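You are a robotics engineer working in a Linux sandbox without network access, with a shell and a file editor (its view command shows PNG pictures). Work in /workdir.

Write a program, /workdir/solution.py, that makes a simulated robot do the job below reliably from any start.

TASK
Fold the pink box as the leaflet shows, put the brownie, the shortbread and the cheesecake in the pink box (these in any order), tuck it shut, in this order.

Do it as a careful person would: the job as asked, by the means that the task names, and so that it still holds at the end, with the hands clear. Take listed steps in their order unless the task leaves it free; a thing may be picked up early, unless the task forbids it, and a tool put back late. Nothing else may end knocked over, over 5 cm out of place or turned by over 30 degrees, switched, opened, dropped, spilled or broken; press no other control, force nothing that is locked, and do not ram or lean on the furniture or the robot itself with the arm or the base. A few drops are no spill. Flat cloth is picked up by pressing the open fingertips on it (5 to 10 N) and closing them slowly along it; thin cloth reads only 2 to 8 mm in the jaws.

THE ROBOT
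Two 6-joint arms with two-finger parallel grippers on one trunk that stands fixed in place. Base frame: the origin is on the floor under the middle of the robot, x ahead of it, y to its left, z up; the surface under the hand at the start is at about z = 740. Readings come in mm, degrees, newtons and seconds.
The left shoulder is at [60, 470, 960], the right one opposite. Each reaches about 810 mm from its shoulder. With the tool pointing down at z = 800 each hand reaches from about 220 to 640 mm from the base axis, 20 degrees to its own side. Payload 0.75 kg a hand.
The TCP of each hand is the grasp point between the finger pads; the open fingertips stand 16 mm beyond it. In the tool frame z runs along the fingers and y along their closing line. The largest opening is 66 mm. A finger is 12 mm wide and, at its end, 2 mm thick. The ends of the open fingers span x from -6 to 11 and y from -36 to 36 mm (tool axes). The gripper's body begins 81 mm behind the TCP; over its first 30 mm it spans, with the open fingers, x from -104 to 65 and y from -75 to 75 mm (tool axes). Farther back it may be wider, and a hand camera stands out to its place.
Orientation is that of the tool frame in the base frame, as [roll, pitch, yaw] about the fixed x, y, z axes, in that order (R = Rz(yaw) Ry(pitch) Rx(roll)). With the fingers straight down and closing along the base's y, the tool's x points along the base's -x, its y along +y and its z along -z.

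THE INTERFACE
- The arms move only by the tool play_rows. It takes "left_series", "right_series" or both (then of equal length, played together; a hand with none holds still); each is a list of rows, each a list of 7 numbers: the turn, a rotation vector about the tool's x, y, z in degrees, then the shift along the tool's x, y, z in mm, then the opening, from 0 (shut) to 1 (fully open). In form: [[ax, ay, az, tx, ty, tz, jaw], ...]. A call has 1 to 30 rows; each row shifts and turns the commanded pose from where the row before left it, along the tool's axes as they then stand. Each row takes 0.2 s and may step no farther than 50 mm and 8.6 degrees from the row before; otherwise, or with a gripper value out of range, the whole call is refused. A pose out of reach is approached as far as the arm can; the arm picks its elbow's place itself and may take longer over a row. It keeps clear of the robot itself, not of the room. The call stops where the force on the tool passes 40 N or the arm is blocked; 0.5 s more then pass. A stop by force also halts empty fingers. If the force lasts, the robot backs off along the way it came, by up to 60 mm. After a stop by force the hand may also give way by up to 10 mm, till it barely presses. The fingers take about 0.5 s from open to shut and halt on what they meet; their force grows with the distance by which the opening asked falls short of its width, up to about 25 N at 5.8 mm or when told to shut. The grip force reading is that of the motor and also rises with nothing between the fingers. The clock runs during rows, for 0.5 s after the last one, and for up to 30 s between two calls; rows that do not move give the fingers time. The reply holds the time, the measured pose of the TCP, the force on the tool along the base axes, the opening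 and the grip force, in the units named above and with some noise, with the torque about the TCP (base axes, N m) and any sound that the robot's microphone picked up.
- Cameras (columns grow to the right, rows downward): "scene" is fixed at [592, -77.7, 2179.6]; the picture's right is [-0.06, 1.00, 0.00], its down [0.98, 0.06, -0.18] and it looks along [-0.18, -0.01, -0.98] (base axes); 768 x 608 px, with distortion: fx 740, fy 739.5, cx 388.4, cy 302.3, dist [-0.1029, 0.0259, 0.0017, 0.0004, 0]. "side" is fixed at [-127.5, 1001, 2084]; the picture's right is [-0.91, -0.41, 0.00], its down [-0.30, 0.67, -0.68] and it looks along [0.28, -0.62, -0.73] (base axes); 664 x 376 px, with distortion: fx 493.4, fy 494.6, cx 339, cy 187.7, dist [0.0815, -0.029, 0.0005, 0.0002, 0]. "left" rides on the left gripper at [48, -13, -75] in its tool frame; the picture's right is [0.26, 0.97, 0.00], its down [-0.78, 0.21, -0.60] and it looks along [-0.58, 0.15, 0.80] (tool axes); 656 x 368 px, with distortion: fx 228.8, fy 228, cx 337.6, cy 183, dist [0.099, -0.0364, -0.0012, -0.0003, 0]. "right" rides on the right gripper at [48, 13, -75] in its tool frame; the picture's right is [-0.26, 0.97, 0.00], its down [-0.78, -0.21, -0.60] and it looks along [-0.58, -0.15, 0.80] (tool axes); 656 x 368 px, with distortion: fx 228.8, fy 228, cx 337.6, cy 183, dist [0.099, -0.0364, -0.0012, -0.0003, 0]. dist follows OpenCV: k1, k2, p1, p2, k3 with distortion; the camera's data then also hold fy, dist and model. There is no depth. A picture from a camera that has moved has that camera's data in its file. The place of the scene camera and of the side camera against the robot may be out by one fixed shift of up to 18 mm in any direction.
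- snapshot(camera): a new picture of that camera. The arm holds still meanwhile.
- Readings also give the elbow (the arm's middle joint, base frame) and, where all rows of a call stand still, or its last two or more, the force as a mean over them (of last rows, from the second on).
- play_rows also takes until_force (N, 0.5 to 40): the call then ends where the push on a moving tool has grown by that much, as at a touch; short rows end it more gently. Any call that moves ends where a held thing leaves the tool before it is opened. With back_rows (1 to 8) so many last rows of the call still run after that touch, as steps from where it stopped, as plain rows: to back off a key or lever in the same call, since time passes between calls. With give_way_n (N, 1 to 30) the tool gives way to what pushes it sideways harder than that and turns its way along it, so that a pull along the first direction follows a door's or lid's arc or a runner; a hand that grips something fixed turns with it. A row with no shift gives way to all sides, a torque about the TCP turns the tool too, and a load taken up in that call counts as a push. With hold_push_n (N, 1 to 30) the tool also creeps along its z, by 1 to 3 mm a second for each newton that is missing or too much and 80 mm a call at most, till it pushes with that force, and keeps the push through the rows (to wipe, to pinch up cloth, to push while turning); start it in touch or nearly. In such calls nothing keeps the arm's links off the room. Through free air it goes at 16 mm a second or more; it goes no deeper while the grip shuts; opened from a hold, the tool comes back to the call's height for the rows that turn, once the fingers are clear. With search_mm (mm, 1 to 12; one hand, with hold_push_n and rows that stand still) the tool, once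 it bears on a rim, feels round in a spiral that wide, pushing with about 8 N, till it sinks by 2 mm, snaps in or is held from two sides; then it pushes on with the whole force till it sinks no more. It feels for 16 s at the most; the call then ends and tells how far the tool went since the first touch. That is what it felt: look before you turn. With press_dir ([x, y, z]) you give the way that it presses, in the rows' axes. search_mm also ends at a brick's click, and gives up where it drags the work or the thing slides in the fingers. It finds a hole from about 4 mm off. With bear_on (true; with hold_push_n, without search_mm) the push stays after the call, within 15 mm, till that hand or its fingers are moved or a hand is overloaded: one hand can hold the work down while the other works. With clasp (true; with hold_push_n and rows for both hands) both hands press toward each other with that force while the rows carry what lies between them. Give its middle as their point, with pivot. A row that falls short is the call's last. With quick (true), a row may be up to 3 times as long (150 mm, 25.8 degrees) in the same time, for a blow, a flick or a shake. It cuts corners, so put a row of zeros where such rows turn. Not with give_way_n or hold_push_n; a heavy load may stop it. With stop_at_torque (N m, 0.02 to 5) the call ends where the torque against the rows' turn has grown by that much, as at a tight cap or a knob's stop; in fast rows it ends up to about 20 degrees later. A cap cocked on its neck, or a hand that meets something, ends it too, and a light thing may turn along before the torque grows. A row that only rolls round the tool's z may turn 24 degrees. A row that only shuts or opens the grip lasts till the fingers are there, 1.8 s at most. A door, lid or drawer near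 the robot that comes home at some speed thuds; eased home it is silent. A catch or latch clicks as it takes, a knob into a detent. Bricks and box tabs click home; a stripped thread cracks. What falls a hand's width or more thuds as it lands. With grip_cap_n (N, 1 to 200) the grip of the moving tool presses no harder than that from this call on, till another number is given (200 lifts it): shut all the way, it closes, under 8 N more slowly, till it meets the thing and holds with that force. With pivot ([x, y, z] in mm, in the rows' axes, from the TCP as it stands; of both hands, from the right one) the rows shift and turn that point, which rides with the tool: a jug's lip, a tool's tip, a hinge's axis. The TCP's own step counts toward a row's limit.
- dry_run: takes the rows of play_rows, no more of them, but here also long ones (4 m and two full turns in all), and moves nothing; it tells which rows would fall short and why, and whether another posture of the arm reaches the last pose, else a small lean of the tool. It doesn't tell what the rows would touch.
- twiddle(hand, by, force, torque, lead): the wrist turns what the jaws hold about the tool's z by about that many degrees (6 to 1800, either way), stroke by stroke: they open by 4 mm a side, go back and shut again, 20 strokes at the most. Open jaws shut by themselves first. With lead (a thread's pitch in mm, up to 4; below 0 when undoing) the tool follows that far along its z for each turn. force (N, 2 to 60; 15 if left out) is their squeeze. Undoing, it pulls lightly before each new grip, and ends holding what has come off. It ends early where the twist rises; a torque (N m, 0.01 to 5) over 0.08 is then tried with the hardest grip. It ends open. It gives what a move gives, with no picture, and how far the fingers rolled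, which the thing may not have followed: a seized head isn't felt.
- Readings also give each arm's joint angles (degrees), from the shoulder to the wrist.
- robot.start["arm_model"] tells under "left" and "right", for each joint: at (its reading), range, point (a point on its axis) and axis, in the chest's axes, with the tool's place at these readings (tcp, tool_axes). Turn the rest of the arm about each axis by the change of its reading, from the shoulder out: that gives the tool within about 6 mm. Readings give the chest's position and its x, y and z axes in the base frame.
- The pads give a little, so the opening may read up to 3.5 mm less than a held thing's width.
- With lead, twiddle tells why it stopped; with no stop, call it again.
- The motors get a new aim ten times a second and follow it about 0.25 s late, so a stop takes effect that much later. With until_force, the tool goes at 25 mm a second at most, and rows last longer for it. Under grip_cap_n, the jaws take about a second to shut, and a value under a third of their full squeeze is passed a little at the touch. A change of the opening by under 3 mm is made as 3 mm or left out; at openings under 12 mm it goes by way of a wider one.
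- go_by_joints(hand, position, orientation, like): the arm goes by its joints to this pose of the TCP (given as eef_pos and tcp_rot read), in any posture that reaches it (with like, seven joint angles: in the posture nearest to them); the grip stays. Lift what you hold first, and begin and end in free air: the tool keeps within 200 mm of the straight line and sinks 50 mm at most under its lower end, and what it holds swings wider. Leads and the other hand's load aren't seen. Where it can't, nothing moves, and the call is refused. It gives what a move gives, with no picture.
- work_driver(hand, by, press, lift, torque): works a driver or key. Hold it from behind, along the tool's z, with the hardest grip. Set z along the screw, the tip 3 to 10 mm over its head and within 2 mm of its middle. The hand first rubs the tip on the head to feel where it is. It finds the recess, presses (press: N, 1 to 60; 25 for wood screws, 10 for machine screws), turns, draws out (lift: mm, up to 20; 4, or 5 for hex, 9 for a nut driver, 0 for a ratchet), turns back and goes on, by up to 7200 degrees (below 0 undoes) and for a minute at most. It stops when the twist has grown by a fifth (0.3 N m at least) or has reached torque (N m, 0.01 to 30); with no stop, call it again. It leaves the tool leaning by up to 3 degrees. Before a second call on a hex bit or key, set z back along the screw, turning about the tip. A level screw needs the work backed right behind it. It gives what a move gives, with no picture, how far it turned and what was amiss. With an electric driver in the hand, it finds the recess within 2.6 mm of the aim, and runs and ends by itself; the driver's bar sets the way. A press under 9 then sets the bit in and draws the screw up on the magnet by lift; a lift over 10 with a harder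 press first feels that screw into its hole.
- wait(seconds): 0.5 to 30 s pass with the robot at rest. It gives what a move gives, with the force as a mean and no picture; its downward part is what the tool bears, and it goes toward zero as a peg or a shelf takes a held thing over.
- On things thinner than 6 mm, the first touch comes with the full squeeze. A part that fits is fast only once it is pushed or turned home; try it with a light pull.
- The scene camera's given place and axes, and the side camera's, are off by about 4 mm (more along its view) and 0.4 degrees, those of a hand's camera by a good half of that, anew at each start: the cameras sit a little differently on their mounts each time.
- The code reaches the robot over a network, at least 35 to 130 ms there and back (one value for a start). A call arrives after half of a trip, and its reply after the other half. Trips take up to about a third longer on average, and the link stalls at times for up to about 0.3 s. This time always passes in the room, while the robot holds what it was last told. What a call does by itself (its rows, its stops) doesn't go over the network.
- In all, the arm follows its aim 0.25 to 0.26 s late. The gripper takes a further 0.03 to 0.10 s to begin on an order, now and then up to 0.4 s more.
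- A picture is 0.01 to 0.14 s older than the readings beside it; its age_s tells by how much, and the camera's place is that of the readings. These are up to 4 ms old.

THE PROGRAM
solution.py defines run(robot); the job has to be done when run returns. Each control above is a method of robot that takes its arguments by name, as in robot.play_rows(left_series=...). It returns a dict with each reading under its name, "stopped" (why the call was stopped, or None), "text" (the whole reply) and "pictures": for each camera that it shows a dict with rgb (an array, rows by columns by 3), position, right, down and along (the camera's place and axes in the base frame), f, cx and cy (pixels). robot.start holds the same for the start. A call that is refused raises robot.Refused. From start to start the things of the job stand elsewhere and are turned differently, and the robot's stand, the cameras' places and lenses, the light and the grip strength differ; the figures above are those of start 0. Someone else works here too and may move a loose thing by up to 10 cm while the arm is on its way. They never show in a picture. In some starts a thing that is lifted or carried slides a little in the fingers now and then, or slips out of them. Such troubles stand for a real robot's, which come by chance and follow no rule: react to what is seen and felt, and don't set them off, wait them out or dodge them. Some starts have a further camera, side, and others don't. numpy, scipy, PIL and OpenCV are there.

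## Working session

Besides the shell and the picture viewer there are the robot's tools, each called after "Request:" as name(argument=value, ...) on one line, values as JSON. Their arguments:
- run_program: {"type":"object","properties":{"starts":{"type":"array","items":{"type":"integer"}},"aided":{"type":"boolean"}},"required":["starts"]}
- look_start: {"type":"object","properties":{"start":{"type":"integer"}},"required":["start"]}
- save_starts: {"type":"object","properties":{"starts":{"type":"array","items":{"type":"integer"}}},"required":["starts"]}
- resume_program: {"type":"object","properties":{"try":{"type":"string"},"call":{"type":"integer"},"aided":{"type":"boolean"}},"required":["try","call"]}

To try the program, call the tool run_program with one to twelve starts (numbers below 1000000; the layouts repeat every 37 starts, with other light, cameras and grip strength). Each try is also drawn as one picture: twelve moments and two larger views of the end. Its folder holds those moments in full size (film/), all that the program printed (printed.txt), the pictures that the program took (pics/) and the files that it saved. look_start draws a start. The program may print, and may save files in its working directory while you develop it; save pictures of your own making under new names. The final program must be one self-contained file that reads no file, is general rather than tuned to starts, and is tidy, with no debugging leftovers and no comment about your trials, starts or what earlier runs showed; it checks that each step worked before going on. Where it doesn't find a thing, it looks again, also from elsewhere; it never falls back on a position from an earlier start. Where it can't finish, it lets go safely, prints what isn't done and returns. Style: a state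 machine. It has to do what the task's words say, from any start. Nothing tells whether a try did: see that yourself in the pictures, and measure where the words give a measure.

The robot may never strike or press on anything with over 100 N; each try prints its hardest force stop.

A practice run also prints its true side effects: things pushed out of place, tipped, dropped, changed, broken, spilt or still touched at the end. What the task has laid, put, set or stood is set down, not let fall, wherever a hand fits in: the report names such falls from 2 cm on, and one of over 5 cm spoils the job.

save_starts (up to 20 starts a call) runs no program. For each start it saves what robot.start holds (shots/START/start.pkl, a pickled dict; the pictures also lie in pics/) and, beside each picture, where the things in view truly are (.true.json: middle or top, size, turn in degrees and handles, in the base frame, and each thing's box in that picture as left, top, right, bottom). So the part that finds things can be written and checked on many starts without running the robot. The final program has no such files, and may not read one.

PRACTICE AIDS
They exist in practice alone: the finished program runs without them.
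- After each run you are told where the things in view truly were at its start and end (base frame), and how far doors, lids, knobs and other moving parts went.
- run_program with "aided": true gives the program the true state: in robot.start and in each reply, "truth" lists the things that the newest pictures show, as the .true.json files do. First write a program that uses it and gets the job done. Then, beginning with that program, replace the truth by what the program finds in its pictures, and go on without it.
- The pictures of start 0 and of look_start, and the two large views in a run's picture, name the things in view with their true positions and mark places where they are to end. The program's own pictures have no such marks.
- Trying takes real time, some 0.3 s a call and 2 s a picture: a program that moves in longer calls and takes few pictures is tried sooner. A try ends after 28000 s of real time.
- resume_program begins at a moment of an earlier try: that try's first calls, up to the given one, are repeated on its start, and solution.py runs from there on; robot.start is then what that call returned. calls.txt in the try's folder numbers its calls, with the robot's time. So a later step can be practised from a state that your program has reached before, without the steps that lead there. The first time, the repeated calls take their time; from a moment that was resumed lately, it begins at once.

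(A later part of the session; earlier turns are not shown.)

```bash
cd /workdir; cat src/g_strokes.py
```

```text
# ------------------------------------------------------------------------------------------------ the strokes
HINGE = np.array([0, CARD / 2])
FIRM = 200                                      # a grip without a cap


def sprung(angle):
    """Where a crease comes to rest after it was held at this angle."""
    return .62 * angle - 4


def slope(angles, name):
    """A panel's angle to the table."""
    return sum(angles[part] for part in (('front', 'rim', 'inner') if name == 'inner' else (name,)))


def chain(*links):
    """The point that lies at the end of these (length, angle) links from a crease."""
    return HINGE + sum(polar(*link) for link in links)


def outer_face(angle):
    return polar(CARD / 2, angle - 90)


class Section:
    """Hand poses in an upright plane across a panel's crease, with the jaws closing in that plane.

    Points and forces are (outward, up) from the foot of the crease. `side` picks the way that the camera faces,
    and the fingers point `lean` degrees that way."""

    def __init__(self, name, along, side, lean=0.):
        panel = PANELS[name]
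        self.origin = panel.pivot * (1, 1, 0) + along * abs(panel.out[[1, 0, 2]])
        self.out, self.side, self.lean = panel.out, side, lean

    def at(self, point, tilt, gap, finger=0., force=(0, 0)):
        """The hand's top leans outward by `tilt`. The fingertip at `point` is `finger` outward of the middle."""
        pose = hand(self.origin + point[0] * self.out + point[1] * Z, heading(-self.out) - 90 * self.side,
                    self.lean, tilt * self.side, -finger * self.side)
        return Point(pose, gap, force[0] * self.out + force[1] * Z)

    def outer(self, point, tilt, gap, force=(0, 0)):
        return self.at(point, tilt, gap, gap / 2, force)

    def inner(self, point, tilt, gap, force=(0, 0)):
        return self.at(point, tilt, gap, -gap / 2, force)


def across_card(angles, name, spot, down, flip, slant):
    """Hand pose with the fingertips on both faces of a panel, at `spot` of the blank and pointing along `down`."""
    z, y = Rz(slant) @ np.r_[down, 0.], flip * Z
    return unfolded(angles)[name] @ frame((*spot, CARD / 2), np.stack([np.cross(y, z), y, z], 1)) @ frame(-4 * X)


def pinch(do, arm, at):
    """Pinches card. `at(lift, gap)` is the hand drawn back by `lift` from the pinch."""
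    do.reach(arm, at(32, 30))
    do.move(arm, [at(0, 30), at(0, 0)], step=10, rest=2, grip=FIRM)
    if do.width(arm, CARD) < .8:
        raise Trouble('the %s hand missed the card' % arm.name)


def let_go(do, arm, at):
    do.move(arm, [at(0, 0), at(0, 28), at(0, 28), at(0, 28), at(45, 28)], step=12)


def on_wall(do, name, along, side, lean):
    """A pinch from above on a standing wall."""
    cut, angle = Section(name, along, side, lean), do.angles[name]
    return lambda lift, gap: cut.at(chain((27 + lift, angle)), 90 - angle, gap)


def pin(do, arm, pose, gap, force):
    do.reach(arm, Point(raised(pose, 12), gap))
    do.move(arm, [raised(pose, 1), Point(pose, gap, -force * Z)], step=4)
    do.bear(arm)


def unpin(do, arm, pose):
    do.move(arm, [pose, raised(pose, 7), raised(pose, 14)], step=7)


def drag(do, spot, looks, lean, to):
    """Slides the blank under the open fingertips."""
    pose = hand((*spot, CARD), looks, lean)
    pin(do, do.right, pose, WIDE, 13)
    do.slide(do.right, to)
    unpin(do, do.right, pose)


def swivel(do, lean):
    """Turns the flat blank square to the table, about the left hand's fingertips."""
    def pivot():
        return hand((0, 0, CARD), -60 - place_of(do.place)[2], lean)

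    pin(do, do.left, pivot(), 0, 11)
    drag(do, (-210, -30), 0, 0, on_table(*do.place[:2, 3], 90))
    unpin(do, do.left, pivot())


def carry(do, arm, name, along, side, lean, to):
    """Slides the box by one of its walls."""
    at = on_wall(do, name, along, side, lean)
    pinch(do, arm, at)
    do.slide(arm, to)
    let_go(do, arm, at)


def prise(do, name, along, side, lean):
    """Lifts a low panel's edge: one finger pins the card behind the crease, the other bears on the cut edge,
    and the hand rocks back over the first."""
    arm, cut, flat = do.right, Section(name, along, side, lean), slope(do.angles, name) < 5
    width = INNER if name == 'inner' else PANELS[name].width
    span, press, top = min(64, width + 16), 20, 44
    level = np.degrees(CARD / span)
    gap = width + (1.5 if flat else -2)         # any narrower, the pinning finger could slide into the crease and jam

    def pinning(tilt, gap, force=(0, 0), lift=0, held=span):
        return cut.at((width - span - 3, CARD + lift), tilt, gap, -held / 2, force)

    do.reach(arm, cut.outer((width + 8, 12), 6, span))
    do.move(arm, [cut.outer((width + 8, 1), 6, span), cut.outer((width + 8, 0), 6, span, (0, -3)),
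                  cut.outer((width - 3, 0), 6, span, (-3, -3)), pinning(level, span, (-3, -6)),
                  pinning(level, span, (-3, -press))], step=4)
    do.bear(arm)
    tilts = [level] * 3 + list(sweep(level, -.75, .25)) if flat else sweep(level, 1, .25)
    do.move(arm, [pinning(tilt, gap, (-6, -press)) for tilt in tilts], grip=12 if flat else 9)
    for tilt in sweep(-12, -top, 8):
        do.bear(arm)
        held = do.width(arm, span - 3) - 1
        do.move(arm, [pinning(tilt, gap, (-6, -press), held=held)], turn=4, rest=12 * flat)
    do.wait(6)
    do.move(arm, [pinning(-top, gap, (0, -6), held=held), pinning(-top, WIDE, (0, -3)), pinning(-top, WIDE, (0, -3)),
                  pinning(-top, WIDE, lift=6), pinning(-top / 2, WIDE, lift=50)], step=12)


def scoop(do, name, along, side, lean, slant, top):
    """Slips a finger under a lifted edge, `slant` steeper than the panel, pinches the panel and bends it to `top`."""
    arm, cut, start = do.right, Section(name, along, side, lean), max(10, slope(do.angles, name))
    entry, span = min(85, start + slant), np.interp(slant, (30, 50), (32, 44))
    lag = 5 if name == 'inner' else np.interp(start, (10, 25), (.3 * slant, 0))      # a short grip leaves it slanted

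    def edge(angle):
        if name != 'inner':
            return chain((PANELS[name].width, angle))
        front = np.interp(angle, (start, top - lag), (0, 6))
        return chain((WALL, front), (RIM, (angle + front) / 2), (INNER, angle)) - (WALL + RIM, 0)

    lip = edge(start) + outer_face(start)
    depth = min(24, (lip[1] - min(2.5, lip[1] / 4)) / sin(entry))
    inside, z = lip - polar(depth, entry) + (-3, .5)

    def under(out, gap, lift=0.):
        return cut.outer((out, z + lift), 90 - entry, gap)

    def holding(angle, gap=0, lift=0):
        return cut.at(edge(angle - lag) - polar(depth, angle) + (0, lift), 90 - angle, gap)

    do.reach(arm, under(lip[0] + 11, span, 12))
    do.move(arm, [under(lip[0] + 11, span), under(lip[0] + 4, span)], step=4)
    do.settle(arm)
    do.move(arm, [under(inside, span)] + [under(inside, gap) for gap in sweep(span, 20, 2)], step=4, grip=FIRM)
    do.move(arm, [Point(between(under(inside, 20).pose, holding(entry).pose, t), max(0, 20 - 26 * t))
                  for t in sweep(.1, 1, .1)], step=10, rest=2)
    if do.width(arm, CARD) < .8:
        raise Trouble('the %s slipped out of the pinch' % name)
    do.move(arm, [holding(angle) for angle in sweep(entry, top, 5)], step=10)
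    do.wait(10)
    rest = sprung(top - lag) + lag - (8 if name == 'inner' else 0)
    do.move(arm, [holding(angle) for angle in sweep(top - 7, rest, 7)]
            + [holding(rest, 26), holding(rest, 26), holding(rest, 26, 45)], step=14)


def flatten(do, name, along, side, lean):
    """Lays a standing wing nearly flat on the lid, so that it springs back no farther than upright."""
    arm, cut, press = do.right, Section(name, along, side, lean), 20
    inside = np.clip(56.5 - PANELS[name].width * cos(do.angles[name]), 38, 52)

    def pinning(tilt, gap, force=press, lift=0):
        return cut.inner((-inside, CARD + lift), -tilt, gap, (0, -force))

    way = [pinning(tilt, min(WIDE, inside * gap))
           for tilt, gap in ((15, 1.3), (26, 1.2), (34, 1.08), (38, .89), (37, .72), (32, .6), (22, .51))]
    do.reach(arm, pinning(3, WIDE, 0, 14))
    do.move(arm, [pinning(3, WIDE, 0, 1), pinning(3, WIDE, press - 5)], step=4, grip=FIRM)
    for part in (way[:1], way[1:3], way[3:5]):
        do.move(arm, part, turn=3, rest=1)
        do.bear(arm)
    do.move(arm, way[5:], turn=2, rest=3)
    do.wait(10)
    do.move(arm, [pinning(tilt, inside * gap, press - 5) for tilt, gap in ((32, .6), (35, .8), (32, 1.1))]
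            + [pinning(20, WIDE, press - 5), pinning(12, WIDE, 0), pinning(12, WIDE, 0, 10), pinning(12, WIDE, 0, 55)],
            step=12)


def turn_ear(do, name, flip, slant, top):
    """Pinches an ear from above and swings it in to `top`."""
    u, v = PANELS[name].out[0], PANELS[PANELS[name].parent].out[1]

    def holding(angle, lift=0, gap=0):
        spot = (u * 137, v * (123 + lift))
        return Point(across_card({**do.angles, name: angle}, name, spot, (0, -v), flip, slant), gap)

    pinch(do, do.right, partial(holding, do.angles[name]))
    do.move(do.right, [holding(angle) for angle in sweep(do.angles[name], top, 6)], step=12)
    do.wait(10)
    do.move(do.right, [holding(angle) for angle in sweep(top - 7, sprung(top), 7)], step=14)
    let_go(do, do.right, partial(holding, sprung(top)))


def steadied(do, stroke, across):
    """Does a stroke with the right hand while the left one holds the base down."""
    pose = hand((22, across, CARD), 180, 24)
    pin(do, do.left, pose, WIDE, 14)
    stroke(do)
    unpin(do, do.left, pose)
    do.move(do.left, [raised(pose, 70)])


def lift_front(do):
    """Lifts the front wall off the table by the standing inner wall."""
    cut = Section('front', 68, -1, 8)
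    start, bend, top, rest = do.angles['front'], do.angles['rim'] + do.angles['inner'], 50, 23

    def holding(front, inner, lift=0, gap=0, force=(0, 0)):
        return cut.at(chain((WALL + RIM, front), (INNER - 22 + lift, inner)), 90 - inner, gap, 0, force)

    pinch(do, do.left, partial(holding, start, start + bend))
    do.move(do.left, [holding(front, np.interp(front, (start, top), (start + bend, 102)), force=polar(3, front + 90))
                      for front in sweep(start, top, 5)], step=10)
    do.wait(4)
    let_go(do, do.left, partial(holding, rest, rest + bend))
    return rest


def on_rim(along, z, force=0, u=105):
    """The shut right hand, with a finger's flank level over the rim of the front wall."""
    return Point(hand((u, along, z), 270, 0, 61), 0, -force * Z)


def bear_on_rim(do, along):
    do.reach(do.right, on_rim(along, 105, u=20))
    do.move(do.right, [on_rim(along, 80, u=90)])
    do.reach(do.right, on_rim(along, 70))
    do.move(do.right, [on_rim(along, 60), on_rim(along, 57, 10)], step=3, rest=3)


def leave_rim(do, along):
    do.move(do.right, [on_rim(along, z) for z in (54, 62, 80)], step=4)


def press_rim(do, along):
    """Presses the rolled front wall down till its tabs click home."""
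    bear_on_rim(do, along)
    for force in (26, 33, 28, 35):
        if not do.latched:
            do.move(do.right, [on_rim(along, 51, force)], step=3, rest=20)
    leave_rim(do, along)


def lock_front(do):
    """Raises the front wall, rolls the inner wall over it and presses the tabs into their slots."""
    left, right, cut = do.left, do.right, Section('front', 68, -1, 10)

    def under(front, force=0):
        return cut.outer(chain((46, front)) + outer_face(front), 38, WIDE, polar(force, front + 90))

    def rolling(bend):
        """One fingertip stays low behind the front wall while the other one takes the inner wall round."""
        rim, low, push = (np.interp(bend, (64, 106, 140), part) for part in ((3, 8, 18), (36, 35, 29), (2, 4, 6)))
        across = (2, low) - chain((WALL, 89), (RIM, 89 + rim), (34, 89 + bend)) - outer_face(89 + bend)
        return cut.outer((2, low), max(0, -heading(across)), norm(across), (-2, -push))

    def squeezing(gap, lift=0):
        return Section('front', 66, -1, 24).at((-3.1, 28 + lift), 0, gap)

    base, bent = hand((-39, -30, CARD), -6, 24), do.angles['rim'] + do.angles['inner']
    pin(do, right, base, 33, 16)
    if do.angles['front'] < 60:
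        front = do.angles['front'] if do.angles['front'] > 18 else lift_front(do)
        beside = polar(58, front) + (12, -16)
        beside[1] = max(1, beside[1])
        do.reach(left, cut.outer(beside + (15, 15), 38, WIDE))
        do.move(left, [cut.outer(beside + (6, 0), 38, WIDE), under(front - 8)]
                + [under(angle, 3) for angle in sweep(front - 3, 89, 4)], step=8)
    else:
        do.reach(left, cut.outer((14, 56), 38, WIDE))
        do.move(left, [cut.outer((10, 46), 38, WIDE), under(89, 3)], step=6)
    do.move(left, [cut.outer((2, z), 54, WIDE, (-2, 0)) for z in (45, 36)], step=4, turn=4, rest=2)
    do.move(left, [rolling(bend) for bend in sweep(max(55, min(bent, 110) - 10), 146, 5)], step=4, turn=3, rest=3)
    do.wait(5)
    do.move(left, [cut.at((-3.1, 30), 0, 0, 0, (0, -4))], step=3, rest=6)
    for _ in range(5):
        if do.width(left, 8) > 8.4:
            do.wait(4)
    if not 5 < do.width(left, 8) < 12:
        do.move(left, [cut.at((-3.1, 30), 0, WIDE), cut.at((-20, 100), 20, WIDE)], step=8, rest=2)
        raise Trouble('the inner wall did not roll over')
    do.move(left, [cut.at((-3.1, 30), 0, 18), squeezing(18), squeezing(0)], turn=3, rest=10)
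    unpin(do, right, base)
    do.move(right, [raised(base, 95)])
    bear_on_rim(do, -45)
    for _ in range(3):
        if not do.latched:
            do.move(right, [on_rim(-45, 52, 28)], step=3, rest=4)
            for grip in (12, 8, 5, 3):                            # the lighter the pinch, the farther the wall sinks
                do.move(left, [squeezing(0)], rest=15, grip=grip)
            do.move(right, [on_rim(-45, 51, 33)], step=3, rest=8)
    do.move(left, [squeezing(WIDE)], rest=3)
    if not do.latched:
        do.wait(6)
    do.move(left, [squeezing(WIDE, 60)], step=12)
    leave_rim(do, -45)


def lid_point(back, lid, along=LID):
    """A point of the lid's outer face, in a section across the back wall's crease."""
    return chain((WALL, back), (along, back + lid)) + outer_face(back + lid)


def lift_lid(do):
    """Lifts the flat lid by a wing, so that a finger can get under it."""
    def holding(back, lift=0, gap=0, force=0):
        pose = across_card({**do.angles, 'back': back, 'lid': 0}, 'near wing', (-250, 108 + lift), (0, -1), -1, 22)
        return Point(pose, gap, force * np.array([sin(back) - 2 * cos(back), 0, 2 * sin(back) + cos(back)]))

    pinch(do, do.right, partial(holding, do.angles['back'] + .8 * do.angles['lid']))
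    do.move(do.right, [holding(back, force=1) for back in sweep(do.angles['back'], 45, 3)], step=14)
    do.wait(8)
    do.move(do.right, [holding(back) for back in sweep(45, 14, 4)], step=14)
    let_go(do, do.right, partial(holding, 14))


def raise_back(do):
    """Pushes the lid and the back wall up from below, a little past upright."""
    cut, start = Section('back', 0, 1, -8), do.angles['back'] + .8 * do.angles['lid']

    def under(back, away=(0, 0)):
        out, up = lid_point(back, 0) - polar(20, max(45, back))
        return cut.outer(np.add((out, max(4, up)), away), 45, WIDE)

    do.reach(do.right, under(start, (46, 8)))
    do.move(do.right, [under(start, (40, 0)), under(start)], step=10)
    do.move(do.right, [under(back) for back in sweep(start, 96, 3)], step=14)
    do.wait(10)
    do.move(do.right, [under(back) for back in sweep(92, 36, 4)] + [under(36, (50, -15))], step=14)


def front_stick(point, force=(0, 0), tilt=45):
    """The shut left hand, reaching in over the front wall."""
    return Section('front', 0, -1, 10).at(point, tilt, 0, 2, force)


def brace_front(do):
    do.reach(do.left, front_stick((12, 30)))
    do.move(do.left, [front_stick((3.4, 28))], step=4)


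def unbrace_front(do):
    do.move(do.left, [front_stick((14, 32)), front_stick((68, 70))], step=10)


def bend_lid(do):
    """Brings the lid nearly down once, so that it stays bent over."""
    cut, start = Section('back', 0, 1, -8), do.angles['back'] + .8 * do.angles['lid']

    def behind(back, lid, away=(0, 0)):
        tilt = np.interp(lid, (40, 80), (46, 40))
        return cut.at(lid_point(back, lid) - polar(25, max(116 - tilt, back + lid)) + away, tilt, 0, -2)

    brace_front(do)
    do.reach(do.right, behind(start, 0, (40, 0)))
    do.move(do.right, [behind(back, 0) for back in sweep(start - 2, 88, 3)], step=12)
    do.move(do.right, [behind(88, lid) for lid in sweep(0, 60, 2)], step=10)
    unbrace_front(do)
    do.move(do.right, [behind(88, lid) for lid in sweep(60, 82, 2)], step=10)
    do.wait(10)
    do.move(do.right, [behind(88, lid) for lid in sweep(80, 0, 3)] + [behind(88, 0, (35, 10))], step=12)


def tuck(do):
    """The right hand sits astride the back corner and brings the lid down; the left one folds the flap inside."""
    left, right, cut = do.left, do.right, Section('back', 0, 1, -8)
    flap, top = do.angles['flap'], 112

    def astride(lid, away=(0, 0)):
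        low, along = np.array([CARD / 2, 43.]), polar(1, 90 + lid)
        to_hinge = low - lid_point(90, lid, 0)
        high = (to_hinge @ along + np.sqrt((to_hinge @ along) ** 2 - to_hinge @ to_hinge + WIDE ** 2)) * along
        push = (-2 * (lid > 58), 0)
        return cut.outer(low + away, min(50, 180 - heading(high - to_hinge)), WIDE, push)

    def on_flap(lid, bend, away=(0, 0)):
        out, up = chain((WALL, 90), (LID, 90 + lid), (33, 90 + lid + bend)) + outer_face(90 + lid + bend)
        return front_stick(np.add((-out - 2 * 96.6, up), away), (-.05 * (bend - flap) * (not any(away)), 0))

    def lower(lids, step):
        do.move(right, [astride(lid) for lid in lids], step=step)
        do.settle(right)

    brace_front(do)
    do.reach(right, astride(0, (85, 0)))
    do.move(right, [astride(0, (30, 0))], step=8)
    lower([0, *sweep(44, 58, 2)], 6)
    unbrace_front(do)
    lower(sweep(58, 71, 1), 6)
    do.move(left, [on_flap(71, flap, (45, 15))], step=20)
    do.move(left, [on_flap(71, flap, (10, 8))], step=10, rest=2)
    do.settle(left)
    do.move(left, [on_flap(71, bend) for bend in sweep(flap, top, 5)], step=4, rest=2)
    lids = sweep(72, 78, 1)
    do.together({left: [on_flap(lid, top) for lid in lids], right: [astride(lid) for lid in lids]}, step=10)
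    lower([78], 6)
    lower(sweep(79, 83, 1), 6)
    do.move(left, [on_flap(78, top, away) for away in ((6, 2), (28, 14), (60, 50))], step=5)
    do.move(right, [astride(83, away)._replace(force=(0, 0, 0)) for away in ((10, 15), (40, 70))], step=8)


def press_lid(do):
    """Presses the lid down level with the rim."""
    def at(z):
        return front_stick((-25, z), tilt=20)

    do.reach(do.left, at(90))
    do.move(do.left, [at(70), at(51)], step=4, rest=10)
    do.move(do.left, [at(60), at(95)], step=6)


def cake_grasps(name):
    """Ways to take a cake, as (awkwardness, hand pose in the cake's frame, opening), the plainest first."""
    length, width, _ = CAKES[name]
    choices = product(range(0, 360, 90 if length == width else 180), (0, 8, -8),
                      (0, 15, 30, 40, 46, -15, -30, -38), (0, 10, -10))
    for awkwardness, turn, skew, lean, along in sorted(
            (max(lean, -1.3 * lean) + 2 * abs(skew) + 1.5 * abs(along), turn, skew, lean, along)
            for turn, skew, lean, along in choices):
        tip = Rz(turn) @ (along * X + 10 * sin(lean) * Rz(skew) @ X) + 3.5 * Z
        yield awkwardness, hand(tip, turn + skew, lean), WIDE if skew else min(WIDE, width + 16)


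def hover(do, arm, name, point):
    do.reach(arm, point)
    if not do.sees(arm, name):
        raise Trouble('the %s is no longer there' % name)


def move_cake(do, arm, name, grasp, gap, to):
    """Takes a cake in a light grip, carries it low and sets it down at `to`."""
    width, goal = CAKES[name][1], inv(do.place) @ to @ grasp
    hover(do, arm, name, Point(raised(grasp, 34), gap))
    do.move(arm, [grasp], step=8, rest=1)
    do.move(arm, [Point(grasp, width + 7)] * 7 + [Point(grasp, 0)], rest=12, grip=3)
    try:
        do.convey(arm, grasp, goal)
        held = do.width(arm, width) > width - 13
        if held:
            do.move(arm, [raised(goal, 8), raised(goal, .5)], step=6, rest=2)
    except Trouble:
        do.convey(arm, inv(do.place) @ arm.goal, grasp)
        do.move(arm, [grasp, Point(grasp, gap), raised(grasp, 60)], step=8)
        raise
    if not held:
        raise Trouble('the %s slipped out of the fingers' % name)
    do.move(arm, [Point(raised(goal, .5), width + 8)], rest=3)
    do.move(arm, [raised(goal, 25), raised(goal, 75)], step=14)


def cake_hooks(name, outward):
    """Poses of the shut hand (cake's frame) just behind a cake, as seen along the heading `outward`."""
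    own = shell(cake_block(name), 4)
    for deep, lean, swerve, aside in product((11, 7), (30, 40, 50), (0, 15, -15), (0, 10, -10, 20, -20, 28, -28)):
        looks, z = outward + swerve, CAKES[name][2] - deep
        poses = [hand(Rz(looks) @ (ahead, aside, z), looks, lean) for ahead in range(75, -10, -3)]
        yield from [pose for pose, nearer in zip(poses, poses[1:]) if off_hand(own, nearer, 0) < 3.5][:1]


def draw_cake(do, arm, name, hook, to):
    """Draws a cake that lies too far off for a sure grip over the table, toward `to`."""
    shift = (inv(do.place) @ to)[:3, 3]
    hover(do, arm, name, Point(raised(frame(.5 * shift) @ hook, 30), WIDE))
    do.reach(arm, Point(raised(hook, 22), 0))
    do.move(arm, [hook, frame(1.2 * shift) @ hook, raised(frame(shift) @ hook, 25)], step=5)
```

```bash
cd /workdir; cat src/b_arm.py src/f_motion.py
```

```text
# ------------------------------------------------------------------------------------------------ the robot
# Hand poses have the tool's axes and lie midway between the fingertips.
TIP = 16.                                       # fingertips beyond the TCP
WIDE = 66.                                      # largest opening
CHISEL = (-2., 10.3)                            # a fingertip's edge, along the tool's x
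BODY = (((-30, 35), (-80, 80), (-118, -90)), ((35, 65), (-30, 30), (-115, -84)),
        ((-104, -30), (-25, 25), (-150, -100)), ((-35, 35), (-35, 35), (-250, -116)))
FINGER = np.array([(0, -2, 10.3, 0, 2), (45, -20, 21, 4, 24), (65, -28, 26, 2, 28), (88, -20, 20, 0, 25)])
BODY_POINTS = np.vstack([shell(block, 45) for block in BODY])
FINGER_POINTS = np.array([(x, y, -back) for back, *sizes in np.vstack([FINGER, FINGER[:2].mean(0)])
                          for x in sizes[:2] for y in sizes[2:]])

UPPER, FORE, WRIST = np.array([59.5, 0, 300.]), 300., 199.7 + TIP
Q_MIN = np.array([-175., -104, 2, -175, -105, -175])
Q_MAX = np.array([175., 70, 178, 175, 126, 175])
FRICTION = np.array([.22, .6, .48, .2, .2, .2])           # dead band of each joint, degrees
STIFFNESS = np.array([90., 280, 240, 55, 100, 20])        # N m / rad

Point = namedtuple('Point', 'pose gap force', defaults=(None, (0, 0, 0)))
Aim = namedtuple('Aim', 'motors point lead')


def as_point(point):
    return point if isinstance(point, Point) else Point(point)


def hand(p, looks, lean=0., roll=0., finger=0.):
    """Pose with a fingertip's lowest corner at p. The camera faces the heading `looks`; the fingers point `lean`
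    degrees toward that heading and `roll` degrees to its left. That fingertip lies `finger` left of the middle."""
    R = Rz(looks) @ rotm([roll, 0, 0]) @ Ry(-lean) @ np.diag([-1., 1, -1])
    return frame(p, R) @ frame((-np.interp(lean, (-4, 4), CHISEL), -finger, 0))


def hand_points(pose, gap):
    finger = FINGER_POINTS + gap / 2 * Y
    return apply(pose, np.vstack([BODY_POINTS, finger, finger * (1, -1, 1)]))


def off_hand(points, pose, gap):
    """Least distance of the points from the hand."""
    if not len(points):
        return np.inf
    p = apply(inv(pose), points)
    back, aside = -p[:, 2], abs(p[:, 1]) - gap / 2
    x0, x1, y0, y1 = (np.interp(back, FINGER[:, 0], column) for column in FINGER.T[1:])
    beyond = np.stack([np.maximum(x0 - p[:, 0], p[:, 0] - x1), np.maximum(y0 - aside, aside - y1),
                       np.maximum(-back, back - 90)], 1)
    fingers = norm(np.maximum(beyond, 0), axis=1) + np.minimum(beyond.max(1), 0)
    return min(fingers.min(), *(off_block(p, block).min() for block in BODY))


class Arm:
    """One arm: its kinematics, its readings and what it was last told."""

    def __init__(self, name, start):
        self.name = name
        self.side = 1. if name == 'right' else -1.
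        self.shoulder = np.array([60., -470 * self.side, 960.])
        self.offset = np.zeros(6)                   # true joint angles less the motors' readings
        self.bias = np.zeros(6)                     # how far the joints come to rest short of their aims
        self.gain = 1.                              # by which a downward push is asked for harder than it is meant
        self.read(start)
        self.given_mount = self.mount = inv(self.reading) @ camera_pose(start['pictures'][name])
        self.aim = Aim(self.reading, Point(self.pose, self.width), np.zeros(6))

    def read(self, reply):
        R = Rotation.from_euler('xyz', reply[self.name + '_tcp_rot'], degrees=True).as_matrix()
        self.reading = frame(reply[self.name + '_eef_pos'], R) @ frame(TIP * Z)
        q = self.ik(self.reading)
        self.q = np.delete(np.array(reply[self.name + '_joint angles'], float), 2) if q is None else q
        self.width, self.push = reply[self.name + '_grip_width'], reply[self.name + '_force'][2]

    @property
    def pose(self):
        return self.fk(self.q + self.offset)

    @property
    def goal(self):
        return self.aim.point.pose

    def fk(self, q):
        turn = Rz(self.side * q[0])
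        fore = turn @ Ry(q[1] + q[2])
        R = fore @ Rz(self.side * q[3]) @ Ry(q[4]) @ Rz(self.side * q[5])
        return frame(self.shoulder + turn @ Ry(q[1]) @ UPPER + FORE * fore[:, 2] + WRIST * R[:, 2], R)

    def ik(self, T):
        wrist = T[:3, 3] - WRIST * T[:3, 2] - self.shoulder
        upper = norm(UPPER)
        c = (wrist @ wrist - upper ** 2 - FORE ** 2) / (2 * upper * FORE)
        if abs(c) > 1:
            return None
        bend, crank = np.arccos(c), np.arctan2(UPPER[0], UPPER[2])
        lift = np.arctan2(norm(wrist[:2]), wrist[2]) - np.arctan2(FORE * np.sin(bend), upper + FORE * np.cos(bend))
        q1, q2, q3 = heading(wrist), np.degrees(lift - crank), np.degrees(bend + crank)
        W = (Rz(q1) @ Ry(q2 + q3)).T @ T[:3, :3]
        q5 = np.degrees(np.arccos(np.clip(W[2, 2], -1, 1)))
        return np.array([self.side * q1, q2, q3, self.side * heading(W[:2, 2]), q5,
                         self.side * heading([-W[2, 0], W[2, 1]])])

    def room(self, T):
        """Degrees to the nearest joint limit or singular posture; negative where T is out of reach."""
        q = self.ik(T)
        if q is None:
            return -30.
        q = q - self.offset
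        return min((q - Q_MIN).min(), (Q_MAX - q).min(), (q[2] - 20) / 2, q[4] - 8, 130 - abs(q[3]))

    def swing(self, A, B, step=6):
        """Poses from A to B with the joints turning evenly."""
        q0, q1 = self.ik(A), self.ik(B)
        if q0 is None or q1 is None:
            raise Trouble('the %s arm cannot reach that far' % self.name)
        return [self.fk(q0 + t * (q1 - q0)) for t in sweep(0, 1, step / (abs(q1 - q0).max() + 1))[1:]]

    def jacobian(self, q):
        """Motion of the hand (m, rad) per radian of each joint."""
        T = self.fk(q)
        nudged = [self.fk(q + .01 * joint) for joint in np.eye(6)]
        return np.stack([np.r_[np.degrees(N[:3, 3] - T[:3, 3]) / 1000, rotvec(N[:3, :3] @ T[:3, :3].T)] / .01
                         for N in nudged], 1)

    def wind_up(self, q, force, lead):
        """Degrees by which the soft joints' aims must run ahead for the fingertips to press with this force."""
        if not np.any(force):
            return np.zeros(6)
        J = self.jacobian(q)
        firm = np.clip((-force[2] - 8) / 10, 0, 1)
        from_lead = np.linalg.solve(J.T, STIFFNESS * np.radians(lead))[2]
        return np.degrees(J[:3].T @ (force * (1, 1, self.gain) - firm * from_lead * Z) / STIFFNESS)

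    def aims(self, way, step, turn):
        """The motors' aims along a way, in short steps. Each joint's aim leads by its dead band as it moves."""
        last, lead, q_last, aims = self.aim.point, self.aim.lead, self.ik(self.goal), []
        for point in map(as_point, way):
            gap, force = last.gap if point.gap is None else point.gap, np.array(point.force, float)
            change = point.pose - last.pose
            far = max(norm(change[:3, 3]), norm(change[:3, 3] - TIP * change[:3, 2]), norm(force - last.force))
            rows = max(far / step, norm(rotvec(last.pose[:3, :3].T @ point.pose[:3, :3])) / turn, .5)
            for t in sweep(0, 1, 1.0001 / rows)[1:]:
                at = Point(between(last.pose, point.pose, t), last.gap + t * (gap - last.gap),
                           last.force + t * (force - last.force))
                q = self.ik(at.pose)
                if q is None or (q - self.offset > Q_MAX - 1).any() or (q - self.offset < Q_MIN + 1).any():
                    raise Trouble('the %s arm cannot reach that far' % self.name)
                if q_last is not None:
                    lead = np.clip(lead + 4 * (q - q_last), -FRICTION, FRICTION)
                motors = q - self.offset + self.bias + lead + self.wind_up(q, at.force, lead)
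                aims.append(Aim(self.fk(motors), at, lead))
                q_last = q
            last = Point(point.pose, gap, force)
        return aims

    def correction(self):
        """An aim that takes up what the joints still miss their goal by."""
        wanted = self.ik(self.goal) - self.offset
        miss, lead = wanted - self.q, self.aim.lead
        lagging = (miss * lead > 0) & (abs(lead) > .8 * FRICTION)
        self.bias = self.bias + np.where(lagging, .6, .25) * np.clip(miss, -1, 1)
        lead = np.where(abs(miss) > .07, .85 * np.sign(miss) * FRICTION, .7 * lead)
        return Aim(self.fk(wanted + self.bias + lead), self.aim.point, lead)

    def halt(self):
        """After a stop the robot aims at the pose that it reads."""
        self.aim = Aim(self.reading, Point(self.pose, self.aim.point.gap), np.zeros(6))

    def resume(self):
        """At rest in free air, the readings tell what the robot aims at."""
        self.aim = Aim(self.fk(self.q + self.bias + self.aim.lead), Point(self.pose, self.aim.point.gap), self.aim.lead)


class Rig:
    """Moves the arms through true hand poses (base frame) and takes pictures."""

    def __init__(self, robot):
        self.robot = robot
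        self.left, self.right = self.arms = Arm('left', robot.start), Arm('right', robot.start)
        self.clicks = 0

    def other(self, arm):
        return self.left if arm is self.right else self.right

    def take(self, reply):
        for arm in self.arms:
            arm.read(reply)
        heard = re.search(r'heard:(.*)', reply['text'])
        self.clicks += heard.group(1).count('click') if heard else 0
        return reply

    def wait(self, seconds):
        self.take(self.robot.wait(seconds=seconds))

    def view(self, arm=None):
        """A picture from this arm's hand, or from the scene camera."""
        name = arm.name if arm else 'scene'
        return View(self.robot.snapshot(camera=name)['pictures'][name], arm)

    @staticmethod
    def row(A, B):
        step = inv(A @ frame(-TIP * Z)) @ B @ frame(-TIP * Z)
        return np.r_[rotvec(step[:3, :3]), step[:3, 3]]

    def play(self, plans, **options):
        """Sends each arm's aims as rows. A call that ends only because a grip changed is taken up again."""
        count = max(map(len, plans.values()))
        todo = [{arm: plan[min(i, len(plan) - 1)] for arm, plan in plans.items()} for i in range(count)]
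        while todo:
            series, done = {arm.name + '_series': [] for arm in plans}, [0]
            while len(done) <= 30 and done[-1] < len(todo):
                aims = todo[done[-1]]
                steps = np.array([self.row(arm.aim.motors, aim.motors) for arm, aim in aims.items()])
                parts = max(1, np.ceil(np.max(norm(steps.reshape(-1, 2, 3), axis=2) / (8.4, 48))))
                for arm, aim in aims.items():
                    motors = between(arm.aim.motors, aim.motors, 1 / parts)
                    opening = np.clip(aim.point.gap / WIDE, 0, 1)
                    series[arm.name + '_series'].append(np.r_[self.row(arm.aim.motors, motors), opening].tolist())
                    arm.aim = aim._replace(motors=motors)
                done.append(done[-1] + int(parts == 1))
            stopped = self.take(self.robot.play_rows(**series, **options))['stopped']
            if stopped and 'left the tool' in stopped:
                row = re.search(r'row (\d+)', stopped)
                for arm in plans:
                    arm.aim = arm.aim._replace(motors=arm.reading)
                todo = todo[min(done[int(row.group(1)) if row else -1], len(todo) - 1):]
            elif stopped:
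                for arm in plans:
                    arm.halt()
                raise Trouble(stopped.split(';')[0])
            else:
                todo = todo[done[-1]:]

    def move(self, ways, step=40., turn=7., rest=0, grip=None):
        """Each arm follows its way, by at most `step` and `turn` a row, and then stands for `rest` rows."""
        plans = {arm: arm.aims(list(way) + list(way[-1:]) * rest, step, turn) for arm, way in ways.items()}
        self.play(plans, **({} if grip is None else {'grip_cap_n': grip}))

    def bear(self, arm):
        """Makes up, or takes off, what the hand's downward push is out by."""
        meant = -arm.aim.point.force[2]
        for _ in range(3):
            if abs(meant - arm.push) > 2.5:
                arm.gain = np.clip(arm.gain + .9 * (meant - arm.push) / meant, .6, 1.9)
                self.move({arm: [arm.aim.point]}, rest=2)

    def settle(self, arm, within=1.):
        for _ in range(4):
            if norm((arm.goal - arm.pose)[:3, 3]) > within:
                self.play({arm: [arm.correction()] * 2})


# ------------------------------------------------------------------------------------------------ doing a stroke
# A stroke is a function that moves the hands through `do`, in the frame of the thing worked on. It is first
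# given a Rehearsal, which only checks reach and clearance, and then a Performance.
class Rehearsal:
    """Finds how much room a stroke leaves, in mm or the like, with its thing at `place`."""

    def __init__(self, rig, room, place, cake=None):
        self.left, self.right = rig.arms
        self.room, self.angles, self.place, self.other = room, room.angles, place, rig.other
        self.things = np.vstack([room.cake_points(but=cake), room.standing_card()]) if cake else room.cake_points()
        self.margin, self.arms, self.last, self.latched = np.inf, [], {}, False

    def move(self, arm, way, **_):
        if arm not in self.arms:
            self.arms.append(arm)
        for point in map(as_point, way):
            gap = self.last[arm].gap if point.gap is None else point.gap
            self.last[arm] = Point(point.pose, gap)
            pose = self.place @ point.pose
            self.margin = min(self.margin, 3 * arm.room(pose))
            if self.margin > -20:
                points = hand_points(pose, gap)
                low = points[points[:, 2] < TABLE + 4, 0]
                self.margin = min(self.margin, self.room.off_fixtures(points), off_hand(self.things, pose, gap) + 6,
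                                  low.min(initial=np.inf) - self.room.table_from + 15,
                                  3 * (points[:len(BODY_POINTS), 2].min() - TABLE) + 10)
            if self.other(arm) in self.last:
                other = self.last[self.other(arm)]
                self.margin = min(self.margin, off_hand(hand_points(other.pose, other.gap), point.pose, gap))

    def together(self, ways, **_):
        for arm, way in ways.items():
            self.move(arm, way)

    def reach(self, arm, point):
        self.move(arm, [point])

    def convey(self, arm, start, end):
        self.move(arm, [raised(start, 30), raised(end, 30)])

    def slide(self, arm, to):
        self.place = to
        self.move(arm, [self.last[arm]])

    def wait(self, seconds):
        pass

    def settle(self, arm):
        pass

    def bear(self, arm):
        pass

    def width(self, arm, expected):
        return expected

    def sees(self, arm, name):
        return True


class Performance:
    """Carries a stroke out on the thing at `place`."""

    def __init__(self, rig, room, place):
        self.rig, self.room, self.angles, self.place = rig, room, room.angles, place
        self.left, self.right = rig.arms
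        self.wait, self.settle, self.bear = rig.wait, rig.settle, rig.bear

    @property
    def latched(self):
        return self.rig.clicks >= 2

    def placed(self, point):
        pose, gap, force = as_point(point)
        return Point(self.place @ pose, gap, self.place[:3, :3] @ force)

    def move(self, arm, way, **options):
        self.together({arm: way}, **options)

    def together(self, ways, **options):
        self.rig.move({arm: [self.placed(point) for point in way] for arm, way in ways.items()}, **options)

    def reach(self, arm, point):
        """Goes through free air to the point, and takes up what the soft joints miss it by."""
        travel(self.rig, self.room, arm, self.placed(point))
        arm.gain = 1.
        self.rig.settle(arm)

    def convey(self, arm, start, end):
        """Takes a held cake from above `start` to above `end`, no higher than what it passes asks for."""
        start, end = self.place @ start, self.place @ end
        cakes = [pose[:2, 3] for pose in self.room.cakes.values() if not np.allclose(pose, self.place)]
        walls, way = self.room.standing_card()[:, :2], []
        for pose in [start] + arm.swing(start, end, 3):
            over_cake = np.interp(norm(np.reshape(cakes, (-1, 2)) - pose[:2, 3], axis=1).min(initial=999),
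                                  (95, 125), (33, 12))
            over_wall = np.interp(norm(walls - pose[:2, 3], axis=1).min(initial=999), (60, 100), (70, 0))
            way.append(raised(pose, min(start[2, 3], end[2, 3]) + max(over_cake, over_wall) - pose[2, 3]))
        self.rig.move({arm: way + [raised(end, 28)]}, step=20, turn=5, rest=1)
        self.rig.settle(arm, within=2)

    def slide(self, arm, to):
        """Slides the box, which the hand has hold of, over the table."""
        grip, hold, press = inv(self.place) @ arm.goal, inv(arm.pose) @ self.place, arm.aim.point.force
        aim = self.place
        for _ in range(3):
            last, aim = aim, to @ inv(self.place) @ aim
            pull = .4 * norm(press) * unit(((aim - last) @ grip)[:3, 3])
            shares = sweep(0, 1, 10 / (1 + abs(place_of(inv(last) @ aim)[2])))[1:]
            way = [Point(between(last, aim, t) @ grip, None, press + pull) for t in shares]
            self.rig.move({arm: way}, step=14, turn=2.5, rest=1)
            self.room.box = self.place = on_table(*place_of(arm.pose @ hold))
            miss = place_of(inv(self.place) @ to)
            if norm(miss[:2]) < 5 and abs(miss[2]) < 1.5:
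                break
        self.rig.move({arm: [Point(self.place @ grip, None, press)]}, step=8)

    def width(self, arm, expected):
        return arm.width

    def sees(self, arm, name):
        """Whether the hand's camera shows the cake still in its place."""
        found = find_cake(self.rig.view(arm), name, self.place[:2, 3], (16, 16), self.place[2, 3], least=.6)
        return found is not None and norm((found - self.place)[:2, 3]) < 6


def obstacles(rig, room, arm):
    other = rig.other(arm)
    return np.vstack([room.standing_card(), room.cake_points(), hand_points(other.goal, other.width)])


def clearance(room, things, pose, gap):
    points = hand_points(pose, gap)
    return min(off_hand(things, pose, gap), room.off_fixtures(points), points[:, 2].min() - TABLE)


def travel(rig, room, arm, point, rest=1):
    """Takes the empty hand to a point by the lowest way that keeps it clear of everything."""
    things, (start, start_gap, _), (end, gap, _) = obstacles(rig, room, arm), arm.aim.point, point

    def away(pose, height, back):
        """Straight ways out of a pose: back along the fingers, then up."""
        way = [pose @ frame(-back * Z)]
        way.append(raised(way[0], max(0, TABLE + height - way[0][2, 3])))
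        while arm.room(way[1]) < 1 and norm(way[1][:3, 3] - arm.shoulder) > 350:
            way[1] = frame(10 * unit(arm.shoulder - way[1][:3, 3])) @ way[1]
        return way

    def worst(corners, gaps):
        """Least clearance along a way; near its ends only what they have themselves is asked for."""
        least = np.inf
        for A, B, opening in zip(corners, corners[1:], gaps):
            for t in sweep(0, 1, 20 / (norm((B - A)[:3, 3]) + 20))[1:]:
                pose = between(A, B, t)
                near = min(own + .4 * norm((pose - T)[:3, 3]) for T, own in ends)
                least = min(least, 3 * arm.room(pose), clearance(room, things, pose, opening) + max(0, 25 - near))
        return least

    ends = [(start, clearance(room, things, start, start_gap)), (end, clearance(room, things, end, gap))]
    ways = []
    for height, back in product((0, 60, 110, 170, 250, 330), (0, 45)):
        out, into = away(start, height, back), away(end, height, back)[::-1]
        if arm.ik(out[1]) is not None and arm.ik(into[0]) is not None:
            way = out + arm.swing(out[1], into[0]) + [into[1], end]
            gaps = [start_gap] * 2 + [gap] * (len(way) - 2)
            ways.append((worst([start] + way, gaps), way, gaps))
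            if ways[-1][0] > min(22, 3 * arm.room(start) - 1, 3 * arm.room(end) - 1):
                break
    if not ways or max(way[0] for way in ways) < -3:
        raise Trouble('the %s hand has no free way' % arm.name)
    _, way, gaps = max(ways, key=lambda way: way[0])
    points = [Point(pose, opening) for pose, opening, before in zip(way, gaps, [start] + way)
              if not np.allclose(pose, before)]
    slow = [Point(between(points[-2].pose if len(points) > 1 else start, end, t), gap) for t in (.5, .8)]
    rig.move({arm: points[:-1] + slow + [point]}, rest=rest)
```

```bash
cd /workdir; cat dev/ed.py; cat dev/lk.py; python3 dev/lk.py 088 2>&1 | cut -c1-260 | head -60
```

```text
def sub(path, old, new, count=1):
    s = open(path).read(); assert s.count(old) >= 1, (path, old); open(path, 'w').write(s.replace(old, new, count))
def cut(path, a, b, new):
    s = open(path).read(); i = s.index(a); j = s.index(b, i) if b else len(s); open(path, 'w').write(s[:i] + new + s[j:])
A, B, C, D, T, E, F, G, H, K = ['/workdir/src/%s.py' % n for n in 'a_geometry b_arm c_box d_sight d_tfit e_eyes f_motion g_strokes h_job'.split()] + ['/workdir/dev/hooks.py']
import sys,re; sys.path.insert(0,'/workdir/dev'); from lg import *
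arm=Arm('left',pickle.load(open('/workdir/shots/0/start.pkl','rb')))
for f in sorted(sum((glob.glob(f'/workdir/runs/{r}*/dyn.pkl') for r in sys.argv[1:]),[])):
    D={d['n']:d for d in pickle.load(open(f,'rb'))}; L=open(f.replace('dyn.pkl','dbg.txt')).read().split('\n')
    for i,l in enumerate(L):
        m=re.match(r'\s*> (\d+) \d+s lock_front',l)
        if m:
            n0=int(m.group(1)); nx=next((x for x in L[i+1:] if 'look' in x),''); n1=int(nx.split()[1]) if nx else n0+70; out=[]; last=None
            for n in range(n0+1,n1):
                d=D.get(n); T=d and d['truth']; r=d and d['arms']['left']
                if d and 'pink box inner wall' in T and 'pink box wall top' in T and T['pink box front wall']['now']>85 and r['w']<60:
                    arm.offset=r['offset']; arm.read({'left_tcp_rot':r['rot'],'left_eef_pos':r['pos'],'left_grip_width':r['w'],'left_force':r['F'],'left_joint angles':[0]*7})
                    s=(round(r['w']),round(r['gf']/4),round(T['pink box wall top']['now']/4))
                    if s!=last: out.append('%.0f/%.0fN/%.0f+%.0f/z%.0f'%(r['w'],r['gf'],T['pink box wall top']['now'],T['pink box inner wall']['now'],(arm.pose-r['goal'])[2,3]))
                    last=s
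            print(f.split('/')[-2][2:].replace('_start',':'),' '.join(out[:4]+['..']+out[-3:] if len(out)>8 else out),'OK' if any('click' in x for x in L[i+1:i+3]) else 'FAIL')
8:38 31/23N/9+106/z13 29/17N/10+109/z13 25/8N/14+115/z10 19/28N/24+120/z9 .. 9/33N/49+124/z7 8/24N/56+122/z3 8/23N/58+121/z3 FAIL
8:38 33/2N/36+96/z2 30/2N/44+98/z-3 26/2N/49+102/z-3 20/4N/53+107/z-3 16/3N/57+110/z-5 16/2N/58+109/z-5 12/3N/60+113/z-5 FAIL
8:38 24/2N/50+102/z-3 24/2N/52+101/z-6 8/24N/75+105/z-9 8/34N/74+106/z-9 9/14N/74+106/z-8 9/8N/78+103/z-9 9/7N/80+100/z-9 9/4N/80+100/z-9 OK
8:41 30/24N/15+112/z6 26/16N/18+115/z5 25/6N/17+120/z4 14/23N/34+125/z3 .. 9/7N/62+118/z-0 9/5N/69+111/z-0 9/5N/81+100/z-0 OK
8:46 27/15N/17+112/z7 25/5N/18+119/z4 15/19N/34+125/z3 8/27N/57+122/z0 .. 9/7N/63+117/z-5 9/5N/70+110/z-5 9/5N/81+100/z-5 OK
8:50 31/21N/10+108/z12 27/18N/11+112/z11 21/22N/19+120/z7 13/28N/34+125/z6 .. 9/8N/61+118/z-1 9/5N/67+113/z-1 9/5N/80+100/z-1 OK
8:52 32/22N/9+105/z13 30/14N/9+108/z13 25/9N/13+116/z10 18/26N/26+120/z9 .. 9/8N/61+118/z3 9/5N/68+112/z3 9/5N/80+100/z2 OK
8:53 26/16N/11+113/z11 26/9N/11+115/z10 25/6N/14+118/z8 16/19N/28+124/z7 .. 9/7N/63+117/z-0 9/5N/68+112/z-0 9/5N/80+100/z-0 OK
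8:54 29/18N/14+110/z8 26/15N/14+114/z7 25/7N/14+119/z6 15/22N/30+125/z5 .. 9/8N/62+118/z-1 9/4N/66+114/z-1 9/5N/80+100/z-1 OK
8:65 27/15N/17+114/z7 25/6N/15+118/z6 16/23N/30+125/z5 9/32N/51+124/z5 .. 9/12N/80+100/z3 9/8N/81+100/z3 9/4N/81+100/z3 OK
8:66 27/12N/10+112/z12 25/8N/11+117/z9 19/26N/24+121/z8 11/27N/39+125/z8 .. 9/12N/80+100/z5 9/10N/80+100/z5 9/4N/80+100/z5 OK
8:77 30/24N/12+110/z9 25/7N/17+119/z5 12/33N/39+125/z3 8/33N/58+121/z1 .. 9/7N/61+118/z-2 9/4N/65+115/z-2 9/5N/80+100/z-2 OK
```

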